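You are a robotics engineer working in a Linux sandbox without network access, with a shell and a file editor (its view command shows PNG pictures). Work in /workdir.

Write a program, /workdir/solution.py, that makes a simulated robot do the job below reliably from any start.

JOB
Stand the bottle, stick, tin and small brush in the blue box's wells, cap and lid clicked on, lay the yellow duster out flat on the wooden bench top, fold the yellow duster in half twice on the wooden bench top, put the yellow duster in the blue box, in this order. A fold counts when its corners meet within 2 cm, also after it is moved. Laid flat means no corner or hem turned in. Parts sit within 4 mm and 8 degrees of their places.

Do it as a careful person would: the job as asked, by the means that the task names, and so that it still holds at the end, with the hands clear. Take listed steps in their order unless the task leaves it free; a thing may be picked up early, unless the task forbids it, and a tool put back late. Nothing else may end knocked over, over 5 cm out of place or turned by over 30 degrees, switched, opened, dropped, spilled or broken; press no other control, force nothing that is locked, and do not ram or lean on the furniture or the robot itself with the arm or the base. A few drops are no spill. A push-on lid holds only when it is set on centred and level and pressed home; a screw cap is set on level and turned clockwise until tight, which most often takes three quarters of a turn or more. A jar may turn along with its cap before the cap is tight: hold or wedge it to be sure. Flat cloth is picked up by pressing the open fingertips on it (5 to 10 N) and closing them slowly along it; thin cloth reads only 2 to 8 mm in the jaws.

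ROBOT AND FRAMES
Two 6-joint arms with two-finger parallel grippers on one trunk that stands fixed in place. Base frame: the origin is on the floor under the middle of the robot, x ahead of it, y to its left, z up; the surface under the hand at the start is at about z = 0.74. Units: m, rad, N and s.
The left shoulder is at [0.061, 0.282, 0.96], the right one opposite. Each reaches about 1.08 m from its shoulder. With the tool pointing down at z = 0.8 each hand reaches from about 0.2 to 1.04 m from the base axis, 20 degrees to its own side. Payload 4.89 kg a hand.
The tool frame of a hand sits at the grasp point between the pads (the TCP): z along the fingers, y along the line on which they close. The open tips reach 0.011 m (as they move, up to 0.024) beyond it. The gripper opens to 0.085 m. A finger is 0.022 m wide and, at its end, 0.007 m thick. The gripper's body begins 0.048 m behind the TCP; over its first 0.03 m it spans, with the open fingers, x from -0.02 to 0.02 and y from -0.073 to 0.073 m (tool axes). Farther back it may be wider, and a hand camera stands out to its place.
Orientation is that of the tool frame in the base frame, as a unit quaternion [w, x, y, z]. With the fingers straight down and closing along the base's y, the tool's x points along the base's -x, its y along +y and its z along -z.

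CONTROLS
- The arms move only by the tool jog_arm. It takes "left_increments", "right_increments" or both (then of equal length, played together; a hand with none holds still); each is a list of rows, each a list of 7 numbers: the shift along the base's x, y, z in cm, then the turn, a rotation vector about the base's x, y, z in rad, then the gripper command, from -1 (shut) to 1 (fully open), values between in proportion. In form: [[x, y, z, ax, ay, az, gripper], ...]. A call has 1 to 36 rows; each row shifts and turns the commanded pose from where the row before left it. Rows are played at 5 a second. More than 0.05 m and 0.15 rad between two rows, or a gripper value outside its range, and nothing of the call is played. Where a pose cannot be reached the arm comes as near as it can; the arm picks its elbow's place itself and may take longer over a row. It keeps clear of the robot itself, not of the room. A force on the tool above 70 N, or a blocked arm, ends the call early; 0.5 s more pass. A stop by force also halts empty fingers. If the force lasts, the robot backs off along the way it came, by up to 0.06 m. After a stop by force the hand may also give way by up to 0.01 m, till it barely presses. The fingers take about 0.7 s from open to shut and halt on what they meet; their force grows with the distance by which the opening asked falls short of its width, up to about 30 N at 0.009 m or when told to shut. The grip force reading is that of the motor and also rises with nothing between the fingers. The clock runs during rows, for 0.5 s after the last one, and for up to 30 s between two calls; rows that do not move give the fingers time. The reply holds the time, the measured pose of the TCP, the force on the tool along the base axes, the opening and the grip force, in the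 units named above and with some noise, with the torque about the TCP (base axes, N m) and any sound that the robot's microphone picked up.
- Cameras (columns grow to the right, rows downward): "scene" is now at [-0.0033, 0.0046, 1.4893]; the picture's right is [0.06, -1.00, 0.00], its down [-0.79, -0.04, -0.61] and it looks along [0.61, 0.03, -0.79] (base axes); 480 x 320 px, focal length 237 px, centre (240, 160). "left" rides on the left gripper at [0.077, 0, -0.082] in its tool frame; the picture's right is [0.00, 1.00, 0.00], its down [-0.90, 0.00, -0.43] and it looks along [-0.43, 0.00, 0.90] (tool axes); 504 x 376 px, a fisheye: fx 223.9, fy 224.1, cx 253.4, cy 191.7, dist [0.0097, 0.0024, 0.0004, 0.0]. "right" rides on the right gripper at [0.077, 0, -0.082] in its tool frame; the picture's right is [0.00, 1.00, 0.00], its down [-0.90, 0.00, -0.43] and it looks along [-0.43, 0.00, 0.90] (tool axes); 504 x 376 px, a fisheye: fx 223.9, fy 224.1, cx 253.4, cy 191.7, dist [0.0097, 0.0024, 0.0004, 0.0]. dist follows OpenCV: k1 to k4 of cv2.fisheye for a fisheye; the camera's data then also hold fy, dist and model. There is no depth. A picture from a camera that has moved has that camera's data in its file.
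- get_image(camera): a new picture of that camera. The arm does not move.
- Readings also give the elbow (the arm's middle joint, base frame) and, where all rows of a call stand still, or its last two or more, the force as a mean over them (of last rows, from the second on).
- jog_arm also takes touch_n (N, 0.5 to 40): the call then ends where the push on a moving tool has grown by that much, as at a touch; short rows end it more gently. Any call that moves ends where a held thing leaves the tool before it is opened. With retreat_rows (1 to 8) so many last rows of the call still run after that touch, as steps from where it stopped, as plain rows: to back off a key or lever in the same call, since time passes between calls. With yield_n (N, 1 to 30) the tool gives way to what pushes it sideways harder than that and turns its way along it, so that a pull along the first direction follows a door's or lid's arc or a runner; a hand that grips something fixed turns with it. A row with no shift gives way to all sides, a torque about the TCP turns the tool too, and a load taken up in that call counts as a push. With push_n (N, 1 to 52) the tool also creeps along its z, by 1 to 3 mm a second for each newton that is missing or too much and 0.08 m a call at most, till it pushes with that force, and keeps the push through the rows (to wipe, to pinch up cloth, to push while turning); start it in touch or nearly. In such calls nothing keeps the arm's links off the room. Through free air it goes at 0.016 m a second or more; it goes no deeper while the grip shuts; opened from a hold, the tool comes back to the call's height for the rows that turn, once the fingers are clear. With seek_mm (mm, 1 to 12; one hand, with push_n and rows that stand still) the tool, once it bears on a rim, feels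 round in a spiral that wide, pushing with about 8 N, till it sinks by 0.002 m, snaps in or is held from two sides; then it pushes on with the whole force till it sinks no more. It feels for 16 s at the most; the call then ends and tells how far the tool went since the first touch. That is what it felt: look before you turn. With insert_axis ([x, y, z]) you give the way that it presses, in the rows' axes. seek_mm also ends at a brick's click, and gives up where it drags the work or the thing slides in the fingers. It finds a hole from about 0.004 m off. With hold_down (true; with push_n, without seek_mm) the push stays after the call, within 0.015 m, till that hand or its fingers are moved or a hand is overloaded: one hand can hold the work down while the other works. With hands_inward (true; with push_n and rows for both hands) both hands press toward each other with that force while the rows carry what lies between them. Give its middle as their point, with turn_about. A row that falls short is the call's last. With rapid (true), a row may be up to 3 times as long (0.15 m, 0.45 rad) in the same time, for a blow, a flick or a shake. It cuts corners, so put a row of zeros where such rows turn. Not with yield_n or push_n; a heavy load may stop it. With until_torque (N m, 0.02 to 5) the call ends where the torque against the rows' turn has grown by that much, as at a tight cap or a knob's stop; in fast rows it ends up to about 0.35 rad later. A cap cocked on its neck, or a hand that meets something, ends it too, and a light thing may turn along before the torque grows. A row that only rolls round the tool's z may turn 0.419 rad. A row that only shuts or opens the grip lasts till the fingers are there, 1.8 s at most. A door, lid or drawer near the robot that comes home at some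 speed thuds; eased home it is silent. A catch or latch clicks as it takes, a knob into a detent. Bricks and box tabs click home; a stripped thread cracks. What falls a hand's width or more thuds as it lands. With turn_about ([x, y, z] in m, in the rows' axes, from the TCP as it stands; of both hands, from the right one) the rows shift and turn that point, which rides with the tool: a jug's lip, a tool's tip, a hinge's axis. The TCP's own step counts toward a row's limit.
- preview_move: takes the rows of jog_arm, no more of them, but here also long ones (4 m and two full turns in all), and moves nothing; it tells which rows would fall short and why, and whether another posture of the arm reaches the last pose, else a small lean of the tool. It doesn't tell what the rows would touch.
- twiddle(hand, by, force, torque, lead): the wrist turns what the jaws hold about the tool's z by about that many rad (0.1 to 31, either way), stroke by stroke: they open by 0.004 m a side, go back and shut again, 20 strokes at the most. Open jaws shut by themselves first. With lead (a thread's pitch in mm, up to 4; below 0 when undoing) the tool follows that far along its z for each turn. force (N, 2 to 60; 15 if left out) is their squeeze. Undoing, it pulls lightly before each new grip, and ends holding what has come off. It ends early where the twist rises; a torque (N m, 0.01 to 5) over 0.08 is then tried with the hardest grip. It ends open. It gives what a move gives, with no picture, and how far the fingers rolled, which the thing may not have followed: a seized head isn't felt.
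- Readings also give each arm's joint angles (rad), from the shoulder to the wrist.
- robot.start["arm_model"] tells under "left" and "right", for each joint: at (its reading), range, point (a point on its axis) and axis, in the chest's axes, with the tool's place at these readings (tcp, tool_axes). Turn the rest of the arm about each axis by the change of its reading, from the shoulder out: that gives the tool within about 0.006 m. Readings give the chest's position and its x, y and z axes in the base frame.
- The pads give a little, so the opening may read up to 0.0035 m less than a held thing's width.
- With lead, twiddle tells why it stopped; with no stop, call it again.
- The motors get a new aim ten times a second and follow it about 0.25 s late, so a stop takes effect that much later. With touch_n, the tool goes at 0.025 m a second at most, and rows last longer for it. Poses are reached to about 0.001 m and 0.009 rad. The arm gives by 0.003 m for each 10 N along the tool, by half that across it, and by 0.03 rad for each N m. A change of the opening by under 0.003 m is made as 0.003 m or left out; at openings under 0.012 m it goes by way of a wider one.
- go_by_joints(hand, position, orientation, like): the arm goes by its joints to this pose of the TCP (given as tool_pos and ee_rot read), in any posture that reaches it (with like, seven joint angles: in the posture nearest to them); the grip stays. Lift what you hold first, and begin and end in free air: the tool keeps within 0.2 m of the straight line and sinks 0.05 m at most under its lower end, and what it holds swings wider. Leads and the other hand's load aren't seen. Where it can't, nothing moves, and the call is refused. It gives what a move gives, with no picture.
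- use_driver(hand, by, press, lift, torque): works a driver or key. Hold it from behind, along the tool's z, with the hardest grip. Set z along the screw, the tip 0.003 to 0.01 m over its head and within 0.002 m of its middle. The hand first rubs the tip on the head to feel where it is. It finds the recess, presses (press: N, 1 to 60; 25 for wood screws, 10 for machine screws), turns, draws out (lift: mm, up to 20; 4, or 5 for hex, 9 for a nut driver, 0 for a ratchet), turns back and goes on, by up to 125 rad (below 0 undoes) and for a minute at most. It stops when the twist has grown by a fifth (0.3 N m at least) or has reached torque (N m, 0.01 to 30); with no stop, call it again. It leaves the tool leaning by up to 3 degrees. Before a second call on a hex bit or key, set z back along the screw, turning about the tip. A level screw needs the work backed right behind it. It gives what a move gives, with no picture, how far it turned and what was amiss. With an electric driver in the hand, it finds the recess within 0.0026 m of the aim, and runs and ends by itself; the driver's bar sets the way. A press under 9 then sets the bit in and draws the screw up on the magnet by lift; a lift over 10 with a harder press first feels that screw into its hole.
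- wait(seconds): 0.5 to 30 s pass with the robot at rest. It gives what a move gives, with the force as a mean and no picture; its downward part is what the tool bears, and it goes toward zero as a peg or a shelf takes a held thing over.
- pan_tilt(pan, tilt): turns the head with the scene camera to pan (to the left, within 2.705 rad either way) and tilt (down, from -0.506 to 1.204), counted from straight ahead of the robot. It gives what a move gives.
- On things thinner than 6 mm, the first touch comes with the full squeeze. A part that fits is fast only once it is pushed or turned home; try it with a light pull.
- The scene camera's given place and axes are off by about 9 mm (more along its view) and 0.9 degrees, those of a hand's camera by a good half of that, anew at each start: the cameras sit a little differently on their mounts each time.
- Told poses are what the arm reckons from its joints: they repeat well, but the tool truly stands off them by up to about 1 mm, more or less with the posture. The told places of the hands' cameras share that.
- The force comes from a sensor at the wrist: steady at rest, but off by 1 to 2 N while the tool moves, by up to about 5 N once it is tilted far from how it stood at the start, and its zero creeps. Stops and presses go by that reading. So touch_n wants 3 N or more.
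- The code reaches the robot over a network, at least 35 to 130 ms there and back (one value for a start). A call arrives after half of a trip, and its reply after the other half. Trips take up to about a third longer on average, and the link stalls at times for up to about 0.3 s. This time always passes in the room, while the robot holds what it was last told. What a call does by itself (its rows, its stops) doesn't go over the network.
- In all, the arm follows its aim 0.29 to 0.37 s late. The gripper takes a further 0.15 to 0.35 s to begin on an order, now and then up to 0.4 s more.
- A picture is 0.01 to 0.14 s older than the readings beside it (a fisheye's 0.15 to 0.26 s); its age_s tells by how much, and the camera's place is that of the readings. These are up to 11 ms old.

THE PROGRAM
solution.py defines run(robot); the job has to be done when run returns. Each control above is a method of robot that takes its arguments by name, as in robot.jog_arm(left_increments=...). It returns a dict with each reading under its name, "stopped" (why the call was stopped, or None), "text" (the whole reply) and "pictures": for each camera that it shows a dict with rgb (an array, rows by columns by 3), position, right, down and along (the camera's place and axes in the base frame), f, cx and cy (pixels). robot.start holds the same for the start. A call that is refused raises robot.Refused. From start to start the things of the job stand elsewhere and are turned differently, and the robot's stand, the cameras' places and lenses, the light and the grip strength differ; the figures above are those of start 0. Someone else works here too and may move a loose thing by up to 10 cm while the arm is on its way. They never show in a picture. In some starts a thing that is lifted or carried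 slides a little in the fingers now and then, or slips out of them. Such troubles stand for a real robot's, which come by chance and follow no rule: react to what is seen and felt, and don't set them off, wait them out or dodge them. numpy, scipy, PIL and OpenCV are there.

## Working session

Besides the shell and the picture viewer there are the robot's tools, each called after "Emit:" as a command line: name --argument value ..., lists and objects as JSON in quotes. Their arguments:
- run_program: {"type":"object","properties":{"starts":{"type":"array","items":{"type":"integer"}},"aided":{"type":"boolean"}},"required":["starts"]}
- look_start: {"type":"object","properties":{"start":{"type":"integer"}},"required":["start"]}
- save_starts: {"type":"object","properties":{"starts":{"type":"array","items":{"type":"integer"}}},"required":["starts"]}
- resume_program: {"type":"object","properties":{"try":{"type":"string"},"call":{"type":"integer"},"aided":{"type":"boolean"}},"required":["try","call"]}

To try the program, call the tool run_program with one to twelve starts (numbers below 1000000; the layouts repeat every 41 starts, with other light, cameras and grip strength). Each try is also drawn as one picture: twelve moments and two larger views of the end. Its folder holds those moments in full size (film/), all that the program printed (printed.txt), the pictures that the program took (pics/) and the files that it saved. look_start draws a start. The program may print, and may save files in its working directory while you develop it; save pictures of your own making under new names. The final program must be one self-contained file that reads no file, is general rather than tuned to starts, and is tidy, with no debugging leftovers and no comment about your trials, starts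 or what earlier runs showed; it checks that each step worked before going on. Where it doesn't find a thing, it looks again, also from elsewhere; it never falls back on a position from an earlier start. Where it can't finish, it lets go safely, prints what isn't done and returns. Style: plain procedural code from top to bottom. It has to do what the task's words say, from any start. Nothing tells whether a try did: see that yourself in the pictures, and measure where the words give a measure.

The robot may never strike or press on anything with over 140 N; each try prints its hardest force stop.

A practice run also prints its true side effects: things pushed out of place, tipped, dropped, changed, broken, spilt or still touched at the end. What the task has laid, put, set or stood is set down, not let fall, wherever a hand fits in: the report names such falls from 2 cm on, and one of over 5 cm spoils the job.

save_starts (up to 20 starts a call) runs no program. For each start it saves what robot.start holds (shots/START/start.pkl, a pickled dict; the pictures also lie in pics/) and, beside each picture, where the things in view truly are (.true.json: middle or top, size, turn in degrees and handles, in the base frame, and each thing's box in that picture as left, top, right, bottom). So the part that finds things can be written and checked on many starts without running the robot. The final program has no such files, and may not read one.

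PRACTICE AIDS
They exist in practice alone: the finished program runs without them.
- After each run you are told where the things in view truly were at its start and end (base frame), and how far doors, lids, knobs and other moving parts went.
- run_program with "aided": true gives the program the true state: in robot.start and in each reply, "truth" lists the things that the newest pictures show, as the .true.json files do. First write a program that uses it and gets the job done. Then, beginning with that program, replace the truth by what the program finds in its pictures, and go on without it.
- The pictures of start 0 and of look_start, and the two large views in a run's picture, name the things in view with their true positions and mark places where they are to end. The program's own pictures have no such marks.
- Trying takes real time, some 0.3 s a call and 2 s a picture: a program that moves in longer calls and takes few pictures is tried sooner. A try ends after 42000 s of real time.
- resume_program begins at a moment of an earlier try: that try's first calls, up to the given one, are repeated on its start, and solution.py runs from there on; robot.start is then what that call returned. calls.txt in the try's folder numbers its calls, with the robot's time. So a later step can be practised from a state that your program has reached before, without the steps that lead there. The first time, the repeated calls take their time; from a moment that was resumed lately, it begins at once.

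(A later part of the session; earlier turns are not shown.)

```bash
cd /workdir/dev; ls; cat build.sh; wc -l p*.py; cat p0_head.py p1_motion.py
```

```text
base.py
build.sh
c1.py
c10.py
c11.py
c12.py
c13.py
c14.py
c15.py
c16.py
c17.py
c18.py
c19.py
c2.py
c20.py
c21.py
c22.py
c23.py
c24.py
c25.py
c26.py
c3.py
c4.py
c5.py
c6.py
c7.py
c8.py
c9.py
d1.py
data.py
dbg.py
dbg_parts.py
e1.py
e2.py
lib.py
mont.py
p0_head.py
p1_motion.py
p2_vision.py
p3_find.py
p4_hands.py
p5_parts.py
p6_cloth.py
p9_run.py
t1.py
t10.py
t11.py
t12.py
t2.py
t3.py
t4.py
t5.py
t6.py
t7.py
t8.py
t9.py
top.py
vis.py
#!/bin/sh
cd /workdir/dev; cat p[0-9]*.py "$@" > ../solution.py; python3 -m py_compile ../solution.py && (python3 -m pyflakes ../solution.py 2>/dev/null | head); wc -l ../solution.py
   66 p0_head.py
  204 p1_motion.py
  139 p2_vision.py
  228 p3_find.py
  163 p4_hands.py
  269 p5_parts.py
   40 p6_cloth.py
   22 p9_run.py
 1131 total
"""Pack the care kit, lay the duster out flat, fold it twice and put it in the box."""
import math
from types import SimpleNamespace

import cv2
import numpy as np
from scipy.ndimage import gaussian_filter1d
from scipy.spatial.transform import Rotation

HANDS = ("left", "right")
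SIDE = {"left": 1.0, "right": -1.0}
UP = np.array([0.0, 0.0, 1.0])
TABLE = 0.74
FULL_OPEN = 0.085
CAMERA_AT = np.array([0.078, 0.0, -0.0809])
CAMERA_AXES = np.array([[0.0, -0.9027, -0.4303], [1.0, 0.0, 0.0], [0.0, -0.4303, 0.9027]])
LONGEST_STRETCH = 0.808
NO_LEAN = np.zeros(2)
PARK = {"left": np.array([0.45, 0.36, 1.02]), "right": np.array([0.42, -0.5, 1.02])}
LOOKOUTS = (("right", 0.42, 0.3), ("left", 0.34, 0.58), ("left", 0.16, 0.5), ("left", 0.16, 0.24))

BENCH_WIDTH = 0.78
BOX = (0.1537, 0.1162)
FOAM = 0.031
FOAM_EDGE = 0.075
WELL_LINE = 0.113
WELL_FLOOR = 0.014

# A colour: how its tints (red/green, green/blue, brightness) differ from the wood's, and their tolerances.
WOOD = ((0.0, 0.0, 0.0), (0.07, 0.1, 0.6))
BLUE = ((-0.45, -0.6, -0.2), (0.25, 0.25, 0.9))
YELLOW = ((0.04, 0.75, -0.45), (0.17, 0.4, 1.0))
GREEN = ((-0.55, 0.05, -0.4), (0.3, 0.25, 0.9))
BROWN = ((0.15, -0.15, -0.95), (0.3, 0.25, 0.5))
GREY_FOAM = ((-0.18, -0.3, -0.65), (0.14, 0.17, 0.45))

# A part: its height, its colour and the patch that has it, its tiers (radius or half sides, foot, top),
# how far below its top the fingertips hold it, and either its well (offset along the row of wells, size)
# or the part that it closes and how high its foot sits above that part's.
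PARTS = {
    "bottle": SimpleNamespace(
        size=0.019, height=0.1, colour=((-0.11, -0.2, 0.0), (0.1, 0.14, 0.55)), patch=(0.019, 0.01, 0.078),
        tiers=[(0.019, 0.0, 0.068), (0.0135, 0.088, 0.088), (0.0067, 0.0995, 0.0995)],
        depth=0.048, well=(0.0805, 0.0203), closes=()),
    "stick": SimpleNamespace(
        size=0.0105, height=0.058, colour=((0.7, -0.16, -0.5), (0.42, 0.25, 0.9)), patch=(0.0105, 0.006, 0.058),
        tiers=[(0.0097, 0.0, 0.0575), (0.0097, 0.0575, 0.0575)],
        depth=0.024, well=(0.0294, 0.01126), closes=()),
    "tin": SimpleNamespace(
        size=0.024, height=0.038, colour=((0.0, 0.24, 0.18), (0.11, 0.17, 0.35)), patch=(0.02, 0.038, 0.038),
        tiers=[(0.0228, 0.0, 0.029), (0.0207, 0.0375, 0.0375)],
        depth=0.017, well=(-0.0256, 0.0253), closes=()),
    "brush": SimpleNamespace(
        size=(0.0275, 0.0135), height=0.034, colour=((0.16, 0.1, -0.25), (0.105, 0.2, 0.65)), patch=((0.0275, 0.0135), 0.03, 0.03),
        tiers=[((0.0275, 0.0135), 0.017, 0.032)],
        depth=0.013, well=(-0.0856, (0.0289, 0.0149)), closes=()),
    "cap": SimpleNamespace(
        size=0.017, height=0.027, colour=((-0.55, 0.1, -0.4), (0.36, 0.3, 0.9)), patch=(0.017, 0.0, 0.027),
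        tiers=[(0.0166, 0.0, 0.0265), (0.0166, 0.0265, 0.0265)],
        depth=0.016, well=None, closes=("bottle", 0.078)),
    "lid": SimpleNamespace(
        size=0.025, height=0.011, colour=((-0.14, -0.24, 0.2), (0.1, 0.17, 0.5)), patch=(0.025, 0.011, 0.011),
        tiers=[(0.0243, 0.009, 0.0102)],
        depth=0.008, well=None, closes=("tin", 0.03)),
}

st = SimpleNamespace()


class Trouble(Exception):
    """A step that did not work."""


# ---------------------------------------------------------------- geometry

def wrap(angle, period=2 * math.pi):
    return (angle + period / 2) % period - period / 2


def heading(angle):
    return np.array([math.cos(angle), math.sin(angle), 0.0])


def bearing(vector):
    return math.atan2(vector[1], vector[0])


def at_height(point, z):
    return np.array([point[0], point[1], z])


def flat_distance(a, b):
    return math.hypot(a[0] - b[0], a[1] - b[1])


def attitude(yaw, lean=NO_LEAN):
    """Tool pointing down, camera on the side opposite to yaw, fingers then leant along lean."""
    return (Rotation.from_rotvec([lean[1], -lean[0], 0.0])
            * Rotation.from_euler("yz", [math.pi, yaw]))


def yaw_and_lean(rotation):
    z = rotation.as_matrix()[:, 2]
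    lean = z[:2] * math.atan2(math.hypot(z[0], z[1]), -z[2]) / max(math.hypot(z[0], z[1]), 1e-9)
    upright = Rotation.from_rotvec([-lean[1], lean[0], 0.0]) * rotation
    return bearing(-upright.as_matrix()[:, 0]), lean


def tip_length(opening):
    """How far the fingertips reach beyond the TCP at this opening."""
    return math.sqrt(0.0571 ** 2 - (opening / 2 - 0.005) ** 2) - 0.0328


def on_bench(u, v, z=TABLE):
    """A point u from the bench's near end and v from its front edge towards the wall."""
    return at_height(st.bench_corner + u * heading(st.bench_yaw) + v * heading(st.bench_yaw + math.pi / 2), z)


def bench_uv(points):
    offset = np.asarray(points)[..., :2] - st.bench_corner[:2]
    return np.stack([offset @ heading(st.bench_yaw)[:2], offset @ heading(st.bench_yaw + math.pi / 2)[:2]], -1)


# ---------------------------------------------------------------- the arms' shape and reach

def shoulder(hand):
    return np.array([0.06, 0.42 * SIDE[hand], 0.96])


def arm_heading(hand, wrist):
    d = wrist - shoulder(hand)
    return bearing(d) + SIDE[hand] * math.asin(min(1.0, 0.133 / math.hypot(d[0], d[1])))


def arm_shape(hand, position, rotation):
    """Stretch of the arm, roll of its last joint and balls (x, y, z, radius) that cover its links."""
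    axes = rotation.as_matrix()
    z = axes[:, 2]
    wrist = position - 0.242 * z
    angle = arm_heading(hand, wrist)
    ahead, across = heading(angle), heading(angle + math.pi / 2)
    outward = SIDE[hand] * across
    link = np.cross(z, across)
    link /= np.linalg.norm(link)
    inner = wrist - 0.1 * link
    r, h = (inner - shoulder(hand)) @ ahead, inner[2] - 0.96
    stretch = math.hypot(r, h)
    roll = math.atan2(np.cross(link, axes[:, 0]) @ z, -axes[:, 0] @ link)
    rise = math.atan2(h, r) + math.acos(min(1.0, (0.425 ** 2 + stretch ** 2 - 0.392 ** 2) / (0.85 * stretch)))
    elbow = shoulder(hand) + 0.425 * (math.cos(rise) * ahead + math.sin(rise) * UP)
    outer = inner + 0.127 * outward
    balls = [[*(elbow + (outer - elbow) * s), 0.05] for s in (0.25, 0.5, 0.75)]
    balls += [[*elbow, 0.075], [*(elbow - 0.138 * outward), 0.075], [*outer, 0.06],
              [*(inner + 0.06 * outward), 0.045], [*inner, 0.05], [*(inner - 0.02 * link), 0.05],
              [*wrist, 0.05], [*(position - 0.17 * z), 0.042], [*(position - 0.11 * z), 0.042],
              [*(position + axes @ CAMERA_AT), 0.028]]
    return stretch, roll, np.array(balls)


def wall_gap(balls):
    return float(np.min(BENCH_WIDTH - bench_uv(balls)[:, 1] - balls[:, 3]))


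def can_reach(hand, position, yaw, lean=NO_LEAN):
    stretch, roll, balls = arm_shape(hand, position, attitude(yaw, lean))
    return (0.2 < stretch < LONGEST_STRETCH and abs(roll) < 2.95 and wall_gap(balls) > 0.012
            and np.min(balls[:, 2] - balls[:, 3]) > TABLE + 0.008)


def least_lean(hand, position, yaw, lean=NO_LEAN, most=1.05):
    """The lean nearest to the wished one with which the hand gets there, or None."""
    out = heading(bearing(position - shoulder(hand)))[:2]
    to_wall = heading(st.bench_yaw + math.pi / 2)[:2]
    for amount in np.arange(0.0, most, 0.05):
        for way in (out, (out + to_wall) / np.linalg.norm(out + to_wall), to_wall):
            if can_reach(hand, position, yaw, lean + amount * way):
                return lean + amount * way
    return None


# ---------------------------------------------------------------- moving

def keep(reply):
    st.reply = reply
    st.heard += [line for line in reply["text"].splitlines() if line.startswith("heard")]
    return reply


def tool_position(hand):
    return np.array(st.reply[hand + "_tool_pos"])


def tool_rotation(hand):
    w, x, y, z = st.reply[hand + "_ee_rot"]
    return Rotation.from_quat([x, y, z, w])


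def tool_yaw(hand):
    return yaw_and_lean(tool_rotation(hand))[0]


def opening(hand):
    return st.reply[hand + "_opening"]


def grip_command(width):
    return float(np.clip(2 * width / FULL_OPEN - 1, -1, 1))


def still_rows(hand, count):
    return [[0.0] * 6 + [st.grip[hand]]] * count


def play(rows, **options):
    """Play rows for one or both hands, in calls of at most 36; returns why they stopped, or None."""
    for first in range(0, len(next(iter(rows.values()))), 36):
        part = {hand: [[float(x) for x in row] for row in rows[hand][first:first + 36]] for hand in rows}
        reply = keep(st.robot.jog_arm(**{hand + "_increments": part[hand] for hand in part}, **options))
        for hand in part:
            st.grip[hand] = part[hand][-1][6]
        if reply["stopped"]:
            return reply["stopped"]
    return None


def unwound(hand, position, yaw):
    """The yaw, counted so that the way to it does not cross the last joint's stop."""
    middle = arm_heading(hand, position)
    return middle + wrap(yaw - middle)


def path_rows(paths, step):
    """Rows that lead the hands together through their lists of (position, yaw, lean)."""
    rows, now = {hand: [] for hand in paths}, {}
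    for hand in paths:
        yaw, lean = yaw_and_lean(tool_rotation(hand))
        now[hand] = np.r_[tool_position(hand), unwound(hand, tool_position(hand), yaw), lean]
    for poses in zip(*paths.values()):
        goal = {hand: np.r_[p, unwound(hand, p, yaw), lean] for hand, (p, yaw, lean) in zip(paths, poses)}
        count = math.ceil(max(max(np.linalg.norm((goal[hand] - now[hand])[:3]) / step,
                                  np.linalg.norm((goal[hand] - now[hand])[3:]) / 0.14, 1) for hand in paths))
        for hand in paths:
            way = np.linspace(now[hand], goal[hand], count + 1)
            for a, b in zip(way, way[1:]):
                turn = attitude(b[3], b[4:]) * attitude(a[3], a[4:]).inv()
                rows[hand].append([*(100 * (b - a)[:3]), *turn.as_rotvec(), st.grip[hand]])
        now = goal
    return rows


def travel(paths, step=0.045, rest=0, **options):
    rows = path_rows(paths, step)
    return play({hand: rows[hand] + still_rows(hand, rest) for hand in rows}, **options)


def pose(hand, position, yaw, lean=NO_LEAN):
    """A pose at this place that the hand can take, leaning no more than it must."""
    found = least_lean(hand, position, yaw, lean)
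    if found is None:
        raise Trouble("the %s hand cannot reach %s" % (hand, np.round(position, 2)))
    return position, yaw, found


def shift(hand, by, step=0.045, rest=0, **options):
    return travel({hand: [(tool_position(hand) + by, *yaw_and_lean(tool_rotation(hand)))]}, step, rest, **options)


def set_jaws(hands, width, count=1):
    goal = grip_command(width)
    play({hand: [[0.0] * 6 + [g] for g in np.linspace(st.grip[hand], goal, count + 1)[1:]] for hand in hands})
```

```bash
cd /workdir/dev; cat p2_vision.py p3_find.py
```

```text
# ---------------------------------------------------------------- pictures

def make_view(picture, position, axes, mount):
    """A picture with its camera's data, corrected for how the camera sits on its mount."""
    return SimpleNamespace(
        rgb=np.asarray(picture["rgb"], np.float32), position=position + axes @ mount[:3],
        axes=axes @ Rotation.from_rotvec(mount[3:]).as_matrix(), dist=picture.get("dist"),
        focal=np.array([picture["f"], picture.get("fy", picture["f"])]),
        centre=np.array([picture["cx"], picture["cy"]]))


def in_lens(view, local):
    """Pixels of points given in the camera's own axes."""
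    across = np.hypot(local[..., 0], local[..., 1]) + 1e-12
    if view.dist is None:
        scale = 1 / np.maximum(local[..., 2], 1e-3)
    else:
        angle = np.arctan2(across, local[..., 2])
        scale = angle * np.polyval([*view.dist[::-1], 1.0], angle ** 2) / across
    return view.centre + view.focal * local[..., :2] * scale[..., None]


def project(view, points):
    return in_lens(view, (points - view.position) @ view.axes)


def sample(image, pixels, outside=0.0):
    flat = pixels.reshape(-1, 2).astype(np.float32)
    rows = np.pad(flat, ((0, -len(flat) % 1024), (0, 0))).reshape(-1, 1024, 2)
    values = cv2.remap(image, rows, None, cv2.INTER_LINEAR, borderValue=(outside,) * 4)
    return values.reshape(-1, *image.shape[2:])[:len(flat)].reshape(pixels.shape[:-1] + image.shape[2:])


def edge_profiles(image, pixels, normals, reach):
    """Offsets along the normals, and how fast the image changes at each of them."""
    offsets = np.arange(-reach - 2, reach + 2.01, 0.25)
    line = pixels[:, None] + offsets[:, None] * normals[:, None]
    tangents = (normals[:, ::-1] * [1, -1])[:, None]
    values = np.mean([sample(image, line + side * tangents) for side in (-1.0, 0.0, 1.0)], 0)
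    return offsets[8:-8], gaussian_filter1d(values, 3.0, axis=1, order=1)[:, 8:-8] * 4


def search_outline(image, outline, guess, spans, rising):
    """The numbers, each within its span of the guess, that lay the outline on the clearest edges."""
    pixels, normals = outline(guess)
    moves = np.array([outline(guess + nudge)[0] - pixels for nudge in np.diag(spans) / 100]) * 100
    counts = np.minimum(np.round(np.linalg.norm(moves, axis=2).mean(1) / 1.5), 14).astype(int)
    tries = np.stack(np.meshgrid(*[np.arange(-n, n + 1) / max(n, 1) for n in counts]), -1).reshape(-1, len(guess))
    tried = pixels + np.tensordot(tries, moves, 1)
    light = cv2.GaussianBlur(np.log(image + 8), (0, 0), 1.0)
    change = sample(light, tried + 1.5 * normals) - sample(light, tried - 1.5 * normals)
    clearness = np.tanh(3 * (change.mean(2) if rising else np.linalg.norm(change, axis=2))).mean(1)
    return guess + tries[np.argmax(clearness)] * spans


def fit_outline(image, outline, guess, spans, spread, rising=False):
    """Fit the numbers of outline(numbers) -> (pixels, outward normals) to the image's edges.

    Returns the numbers and the share of the outline under which an edge was found.
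    """
    spread = np.add(spread, 1e-5)
    numbers = guess = search_outline(image, outline, np.array(guess, float), np.array(spans, float), rising)
    for reach in (5, 3, 2, 1.5):
        pixels, normals = outline(numbers)
        offsets, slopes = edge_profiles(image, pixels, normals, reach)
        strength = np.maximum(slopes.mean(2), 0) if rising else np.linalg.norm(slopes, axis=2)
        peak = np.clip(np.argmax(strength * np.exp(-0.3 * (offsets / reach) ** 2), 1), 1, len(offsets) - 2)
        before, at, after = (strength[np.arange(len(peak)), peak + k] for k in (-1, 0, 1))
        found = offsets[peak] + 0.125 * (after - before) / np.maximum(2 * at - before - after, 1e-6)
        weight = np.minimum(at / (np.median(at) + 1e-6), 1.0) * (at > np.maximum(before, after))
        jacobian = np.array([np.sum((outline(numbers + nudge)[0] - pixels) * normals, 1)
                             for nudge in np.diag(spread) / 100]).T * 100
        step = np.zeros(len(numbers))
        for tolerance in np.array([1.0, 0.6, 0.4, 0.25, 0.2, 0.2]) * reach:
            trust = weight / (tolerance ** 2 + (found - jacobian @ step) ** 2)
            step = np.linalg.solve(jacobian.T @ (trust[:, None] * jacobian) + np.eye(len(step)),
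                                   jacobian.T @ (trust * found) + (guess - numbers) / spread)
        numbers = numbers + step * spread
    return numbers, float(np.mean((np.abs(found - jacobian @ step) < 0.9) & (weight > 0.15)))


def in_picture(to_pixels, points, tangents, outward):
    """Pixels of outline points and the outline's outward normals there."""
    pixels = to_pixels(points)
    normals = (to_pixels(points + 1e-4 * tangents) - pixels)[..., ::-1] * [1, -1]
    side = np.sign(np.sum(normals * (to_pixels(points + 1e-4 * outward) - pixels), -1))
    return pixels, normals * (side / (np.linalg.norm(normals, axis=-1) + 1e-12))[..., None]


def straight_edges(edges, count):
    """Points, tangents and outward directions along edges given as (start, end, outward)."""
    start, end, outward = (np.repeat(np.array(column, float), count, 0) for column in zip(*edges))
    share = np.tile(np.linspace(0.12, 0.88, count), len(edges))[:, None]
    return start + share * (end - start), (end - start) / np.linalg.norm(end - start, axis=1)[:, None], outward


def rim(size, z=0.0, count=32):
    """Points, tangents and outward directions round a level circle (radius) or rectangle (half sides)."""
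    if np.ndim(size):
        x, y = size
        return straight_edges([((s * x, -y, z), (s * x, y, z), (s, 0, 0)) for s in (-1, 1)]
                              + [((-x, s * y, z), (x, s * y, z), (0, s, 0)) for s in (-1, 1)], count // 4)
    outward = np.array([heading((k + 0.5) * 2 * math.pi / count) for k in range(count)])
    return size * outward + z * UP, np.cross(UP, outward), outward


def joined(*outlines):
    return tuple(np.concatenate(column) for column in zip(*outlines))


def gripper_outline():
    """The edges of the open pads and of the palm that a hand's camera sees, in that camera's axes."""
    near, far, tip, middle, back = 0.01054, -0.00834, 0.0081, -0.01, -0.0281
    edges = []
    for side in (-1, 1):
        inner, outer, palm = side * 0.04156, side * 0.0496, side * 0.01495
        edges += [((near, inner, tip), (near, outer, tip), (1, 0, 1)),
                  ((near, inner, tip), (far, inner, tip), (0, -side, 1)),
                  ((far, inner, tip), (far, inner, middle), (0, -side, 0)),
                  ((far, inner, middle), (far, inner, back), (0, -side, 0)),
                  ((far, inner, back), (far, (inner + outer) / 2, back), (-1, 0, -1)),
                  ((near, outer, tip), (near, outer, 0.0), (0, side, 0)),
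                  ((0.0121, palm, -0.0497), (0.0121, palm / 2, -0.0497), (0, 0, 1)),
                  ((0.0121, palm, -0.0497), (0.0121, palm, -0.0517), (0, side, 0))]
    points, tangents, outward = straight_edges(edges, 6)
    return (points - CAMERA_AT) @ CAMERA_AXES, tangents @ CAMERA_AXES, outward @ CAMERA_AXES


def find_mount(view):
    """How a hand's camera sits on its mount, from where it shows the open gripper; and how well that fits."""
    edges = gripper_outline()

    def outline(mount):
        turn = Rotation.from_rotvec(mount[3:]).as_matrix()
        return in_picture(lambda points: in_lens(view, (points - mount[:3]) @ turn), *edges)

    return fit_outline(view.rgb, outline, np.zeros(6), [0.011] * 3 + [0] * 3, [0.005] * 3 + [0.007] * 3, rising=True)


# ---------------------------------------------------------------- finding things

def tints(rgb):
    """Per pixel, the logs of red over green, of green over blue and of the brightness."""
    light = np.log(rgb + 8)
    return np.stack([light[..., 0] - light[..., 1], light[..., 1] - light[..., 2], light.mean(-1)], -1)


def add_tints(view, wood_points):
    """Give the view its tints as they differ from the wood's; NaN where the gripper or lens rim hides the scene."""
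    tint = tints(cv2.GaussianBlur(view.rgb, (0, 0), 1.0))
    seen = sample(tint, project(view, wood_points), np.nan).reshape(-1, 3)
    wood = np.array([0.16, 0.29, np.percentile(tint[..., 2], 70)])
    for tolerance in (0.16, 0.1, 0.07):
        close = np.linalg.norm((seen - wood) * [1, 1, 0.15], axis=1) < tolerance
        if close.sum() > 30:
            wood = np.median(seen[close], 0)
    view.tint = (tint - wood).astype(np.float32)
    dark = cv2.connectedComponents(np.uint8(view.tint[..., 2] < -0.95))[1]
    border = np.unique(np.r_[dark[0], dark[-1], dark[:, 0], dark[:, -1]])
    view.tint[cv2.dilate(np.uint8(np.isin(dark, border[border > 0])), np.ones((5, 5))) > 0] = np.nan
    return view


def likeness(view, colour):
    return np.exp(-0.5 * np.sum(((view.tint - colour[0]) / colour[1]) ** 2, -1) ** 2).astype(np.float32)


def grid_points(centre, yaw, half_u, half_v, cell):
    u, v = np.meshgrid(np.arange(-half_u, half_u + 1e-6, cell), np.arange(-half_v, half_v + 1e-6, cell), indexing="ij")
    return centre + u[..., None] * heading(yaw) + v[..., None] * heading(yaw + math.pi / 2)


def placed(points, places, yaws):
    """The points of a thing, for each of its places and yaws."""
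    cos, sin = np.cos(yaws)[..., None], np.sin(yaws)[..., None]
    x, y, z = points.T
    return places[..., None, :] + np.stack([cos * x - sin * y, sin * x + cos * y, z + 0 * cos], -1)


def pattern_scores(views, pattern, places, yaw):
    """How well the views show a pattern of (colour, points, weight) at each place; with no yaw it faces each camera."""
    scores = 0.0
    for colour, points, weight in pattern:
        values = []
        for view in views:
            to_camera = view.position - places
            yaws = np.arctan2(to_camera[..., 1], to_camera[..., 0]) if yaw is None else np.array(yaw)
            values.append(sample(likeness(view, colour), project(view, placed(points, places, yaws)), np.nan))
        values = np.concatenate(values, -1)
        scores += weight * np.nansum(values, -1) / (np.isfinite(values).sum(-1) + 0.25 * len(points))
    return scores


def best_place(views, pattern, places, yaws):
    """The place and yaw at which the pattern fits best, and its score."""
    scores = np.array([pattern_scores(views, pattern, places, yaw) for yaw in yaws])
    turn, index = np.unravel_index(np.argmax(scores), scores.shape)
    return places[index], yaws[turn], float(scores[turn, index])


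def places_showing(views, colour, places, z):
    """Those of the places at which some view shows this colour at height z above them."""
    places = places.reshape(-1, 3)
    shown = np.any([sample(likeness(view, colour), project(view, places + z * UP)) > 0.3 for view in views], 0)
    return places[shown] if shown.any() else places[:1]


def silhouette(tiers, eye, count=32):
    """The outline of a part, in its own axes, as seen from the eye."""
    pieces = []
    for size, low, high in tiers:
        points, tangents, outward = rim(size, high, count)
        points[np.sum(outward * (eye - points), 1) > 0, 2] = low
        pieces.append((points, tangents, outward))
        if high > low and not np.ndim(size) and math.hypot(eye[0], eye[1]) > 1.5 * size:
            sides = [heading(bearing(eye) + s * math.acos(size / math.hypot(eye[0], eye[1]))) for s in (-1, 1)]
            pieces.append(straight_edges([(size * s + low * UP, size * s + high * UP, s) for s in sides], count // 6))
    edges = joined(*pieces)
    for size, _, high in tiers[1:]:
        share = (high - edges[0][:, 2:]) / (eye[2] - edges[0][:, 2:])
        shown = (share[:, 0] <= 0) | (np.hypot(*(edges[0] + share * (eye - edges[0]))[:, :2].T) > size + 0.001)
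        edges = [column[shown] for column in edges]
    return edges


def part_pattern(part):
    """The part's colour within its patch and none of it round about."""
    size, low, high = part.patch
    points, _, outward = silhouette([part.patch], np.array([0.3, 0.0, 0.3]), 12)
    middle = (low + high) / 2 * UP
    inside = np.r_[points - 0.002 * outward, middle + (points - middle) * 0.5]
    outside = np.r_[points + 0.003 * outward, points + 0.009 * outward]
    pattern = [(part.colour, inside, 1.0), (part.colour, outside, -1.5)]
    if part is PARTS["tin"]:
        pattern += [(BROWN, rim(0.024, 0.018, 12)[0][[0, 1, -2, -1]], 0.4), (YELLOW, outside, -0.5)]
    return pattern


def box_pattern():
    floor = grid_points(np.array([-0.04, 0.0, 0.005]), 0.0, 0.08, 0.08, 0.04).reshape(-1, 3)
    foam = grid_points(np.array([WELL_LINE, 0.0, FOAM]), 0.0, 0.02, 0.1, 0.04).reshape(-1, 3)
    return [(BLUE, floor, 1.0), (BLUE, foam, -0.5), (GREY_FOAM, foam, 0.5),
            (BLUE, rim(np.add(BOX, 0.012), 0.02, 24)[0], -1.0), (WOOD, rim(np.subtract(BOX, 0.01), 0.02, 24)[0], -1.0)]


def bench_outline():
    """The near end and the long edges of the bench top, from its near front corner."""
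    return straight_edges([((0, 0, 0), (0, BENCH_WIDTH, 0), (-1, 0, 0)), ((0, 0, 0), (0.8, 0, 0), (0, -1, 0)),
                           ((0, BENCH_WIDTH, 0), (0.8, BENCH_WIDTH, 0), (0, 1, 0))], 14)


def fit_level(view, edges, place, yaw, spans, rising=False):
    """Fit the place and yaw of a thing that stands level; also returns how well it fits."""
    def outline(numbers):
        turn = Rotation.from_euler("z", numbers[2]).as_matrix()
        return in_picture(lambda points: project(view, at_height(numbers, place[2]) + points @ turn.T), *edges)

    numbers, quality = fit_outline(view.rgb, outline, [place[0], place[1], yaw], spans, [0.005, 0.005, 0.02], rising)
    return at_height(numbers, place[2]), numbers[2], quality


def find_box(views, places):
    """Set the middle of the box and the yaw of its end with the wells; tells whether the views show it."""
    places = places_showing(views, BLUE, places, 0.005)
    place, yaw, score = best_place(views, box_pattern(), places, np.arange(36) * math.pi / 18)
    near = grid_points(place, yaw, 0.02, 0.02, 0.004).reshape(-1, 3)
    place, yaw, score = best_place(views, box_pattern(), near, yaw + np.arange(-0.15, 0.16, 0.025))
    if score > 0.5:
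        st.box, st.box_yaw = place, yaw
    return score > 0.5


def find_bench(views, near, yaw, span):
    """Set the bench top's near front corner and its yaw, searching within span of a first guess."""
    points, _, outward = bench_outline()
    gap = span / 12
    pattern = [(WOOD, points - gap * outward, 1.0), (WOOD, points + gap * outward, -1.0)]
    places = grid_points(near, yaw, span, span, span / 20).reshape(-1, 3)
    corner, yaw, score = best_place(views, pattern, places, yaw + np.linspace(-0.8, 0.8, 17) * span)
    fits = [fit_level(view, bench_outline(), corner, yaw, [gap, gap, gap]) for view in views]
    st.bench_corner, st.bench_yaw, _ = max(fits, key=lambda fit: fit[2])
    return score > 0.3


def bench_points(cell):
    """A grid over the part of the bench top that the hands can reach."""
    return grid_points(on_bench(0.33, BENCH_WIDTH / 2), st.bench_yaw, 0.325, BENCH_WIDTH / 2 - 0.005, cell)


def in_box(u, v, z):
    return st.box + u * heading(st.box_yaw) + v * heading(st.box_yaw + math.pi / 2) + z * UP


def seat(name):
    """Where the foot of a part belongs."""
    part = PARTS[name]
    if part.well:
        return in_box(WELL_LINE, part.well[0], WELL_FLOOR)
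    return seat(part.closes[0]) + part.closes[1] * UP


def on_ground(points):
    """The points, set on what lies under them: the bench top, the box's floor or its foam."""
    u, v = ((points - st.box) @ heading(st.box_yaw + turn) for turn in (0, math.pi / 2))
    height = np.where((np.abs(u) < BOX[0]) & (np.abs(v) < BOX[1]), np.where(u > FOAM_EDGE, FOAM, 0.004), 0.0)
    return points * [1, 1, 0] + (TABLE + height)[..., None] * UP


def move_box(view, edges, spans, rising):
    place, yaw, quality = fit_level(view, edges, st.box, st.box_yaw, spans, rising)
    if quality > 0.25:
        st.box, st.box_yaw = place, yaw
    return quality > 0.25


def fit_box(view):
    """Correct the box's place from its rim and the edge of its foam; tells whether they fitted."""
    foam = straight_edges([((FOAM_EDGE, -0.11, FOAM), (FOAM_EDGE, 0.11, FOAM), (-1, 0, 0))], 12)
    return move_box(view, joined(rim(BOX, 0.032, 48), foam), [0.02, 0.02, 0.06], False)


def fit_wells(view):
    """Correct the box's place from its empty wells; tells whether they fitted."""
    wells = [(rim(part.well[1], FOAM), part.well[0]) for name, part in PARTS.items() if part.well and name not in st.done]
    edges = joined(*[(points + [WELL_LINE, v, 0], *rest) for (points, *rest), v in wells])
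    return move_box(view, edges, [0.007, 0.007, 0.02], True)


def fit_part(view, name, place, rotation, spans, hidden=0.0):
    """Fit a part's place and rotation to its edges, leaving out what is below the height hidden."""
    part = PARTS[name]
    edges = silhouette(part.tiers, rotation.inv().apply(view.position - place))
    edges = [column[edges[0][:, 2] >= hidden] for column in edges]
    middle = (part.height - part.depth) * UP

    def moved(numbers):
        turned = rotation * Rotation.from_rotvec(numbers[3:])
        return place + rotation.apply(middle + numbers[:3]) - turned.apply(middle), turned

    def outline(numbers):
        foot, turned = moved(numbers)
        return in_picture(lambda points: project(view, foot + turned.apply(points)), *edges)

    image = view.rgb
    if name == "brush":
        image = cv2.GaussianBlur(100 * ((image[..., [1, 1, 1]] + 8) / (image[..., :1] + 8)) ** 3, (0, 0), 1.0)
    numbers, quality = fit_outline(image, outline, np.zeros(6), spans, np.divide(spans, 3), name == "brush")
    return (*moved(numbers), quality)


def find_part(views, name, places):
    """The best of these places for the part, its yaw there and the score."""
    part = PARTS[name]
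    places = places_showing(views, part.colour, places, part.patch[2] - 0.004)
    yaws = np.arange(18) * math.pi / 18 if name == "brush" else [None]
    place, yaw, score = best_place(views, part_pattern(part), places, yaws)
    return place, yaw or 0.0, score


def measure_part(view, name, near, hidden=0.0):
    """The place and yaw of a part that stands close to near, or None if the view does not show it."""
    place, yaw, score = find_part([view], name, grid_points(near, 0.0, 0.024, 0.024, 0.0015))
    place, rotation, quality = fit_part(view, name, place, Rotation.from_euler("z", yaw),
                                        [0.012, 0.012, 0, 0, 0, 0.2 * (name == "brush")], hidden)
    return (place, bearing(rotation.apply([1, 0, 0]))) if score > 0.15 and score + quality > 0.5 else None
```

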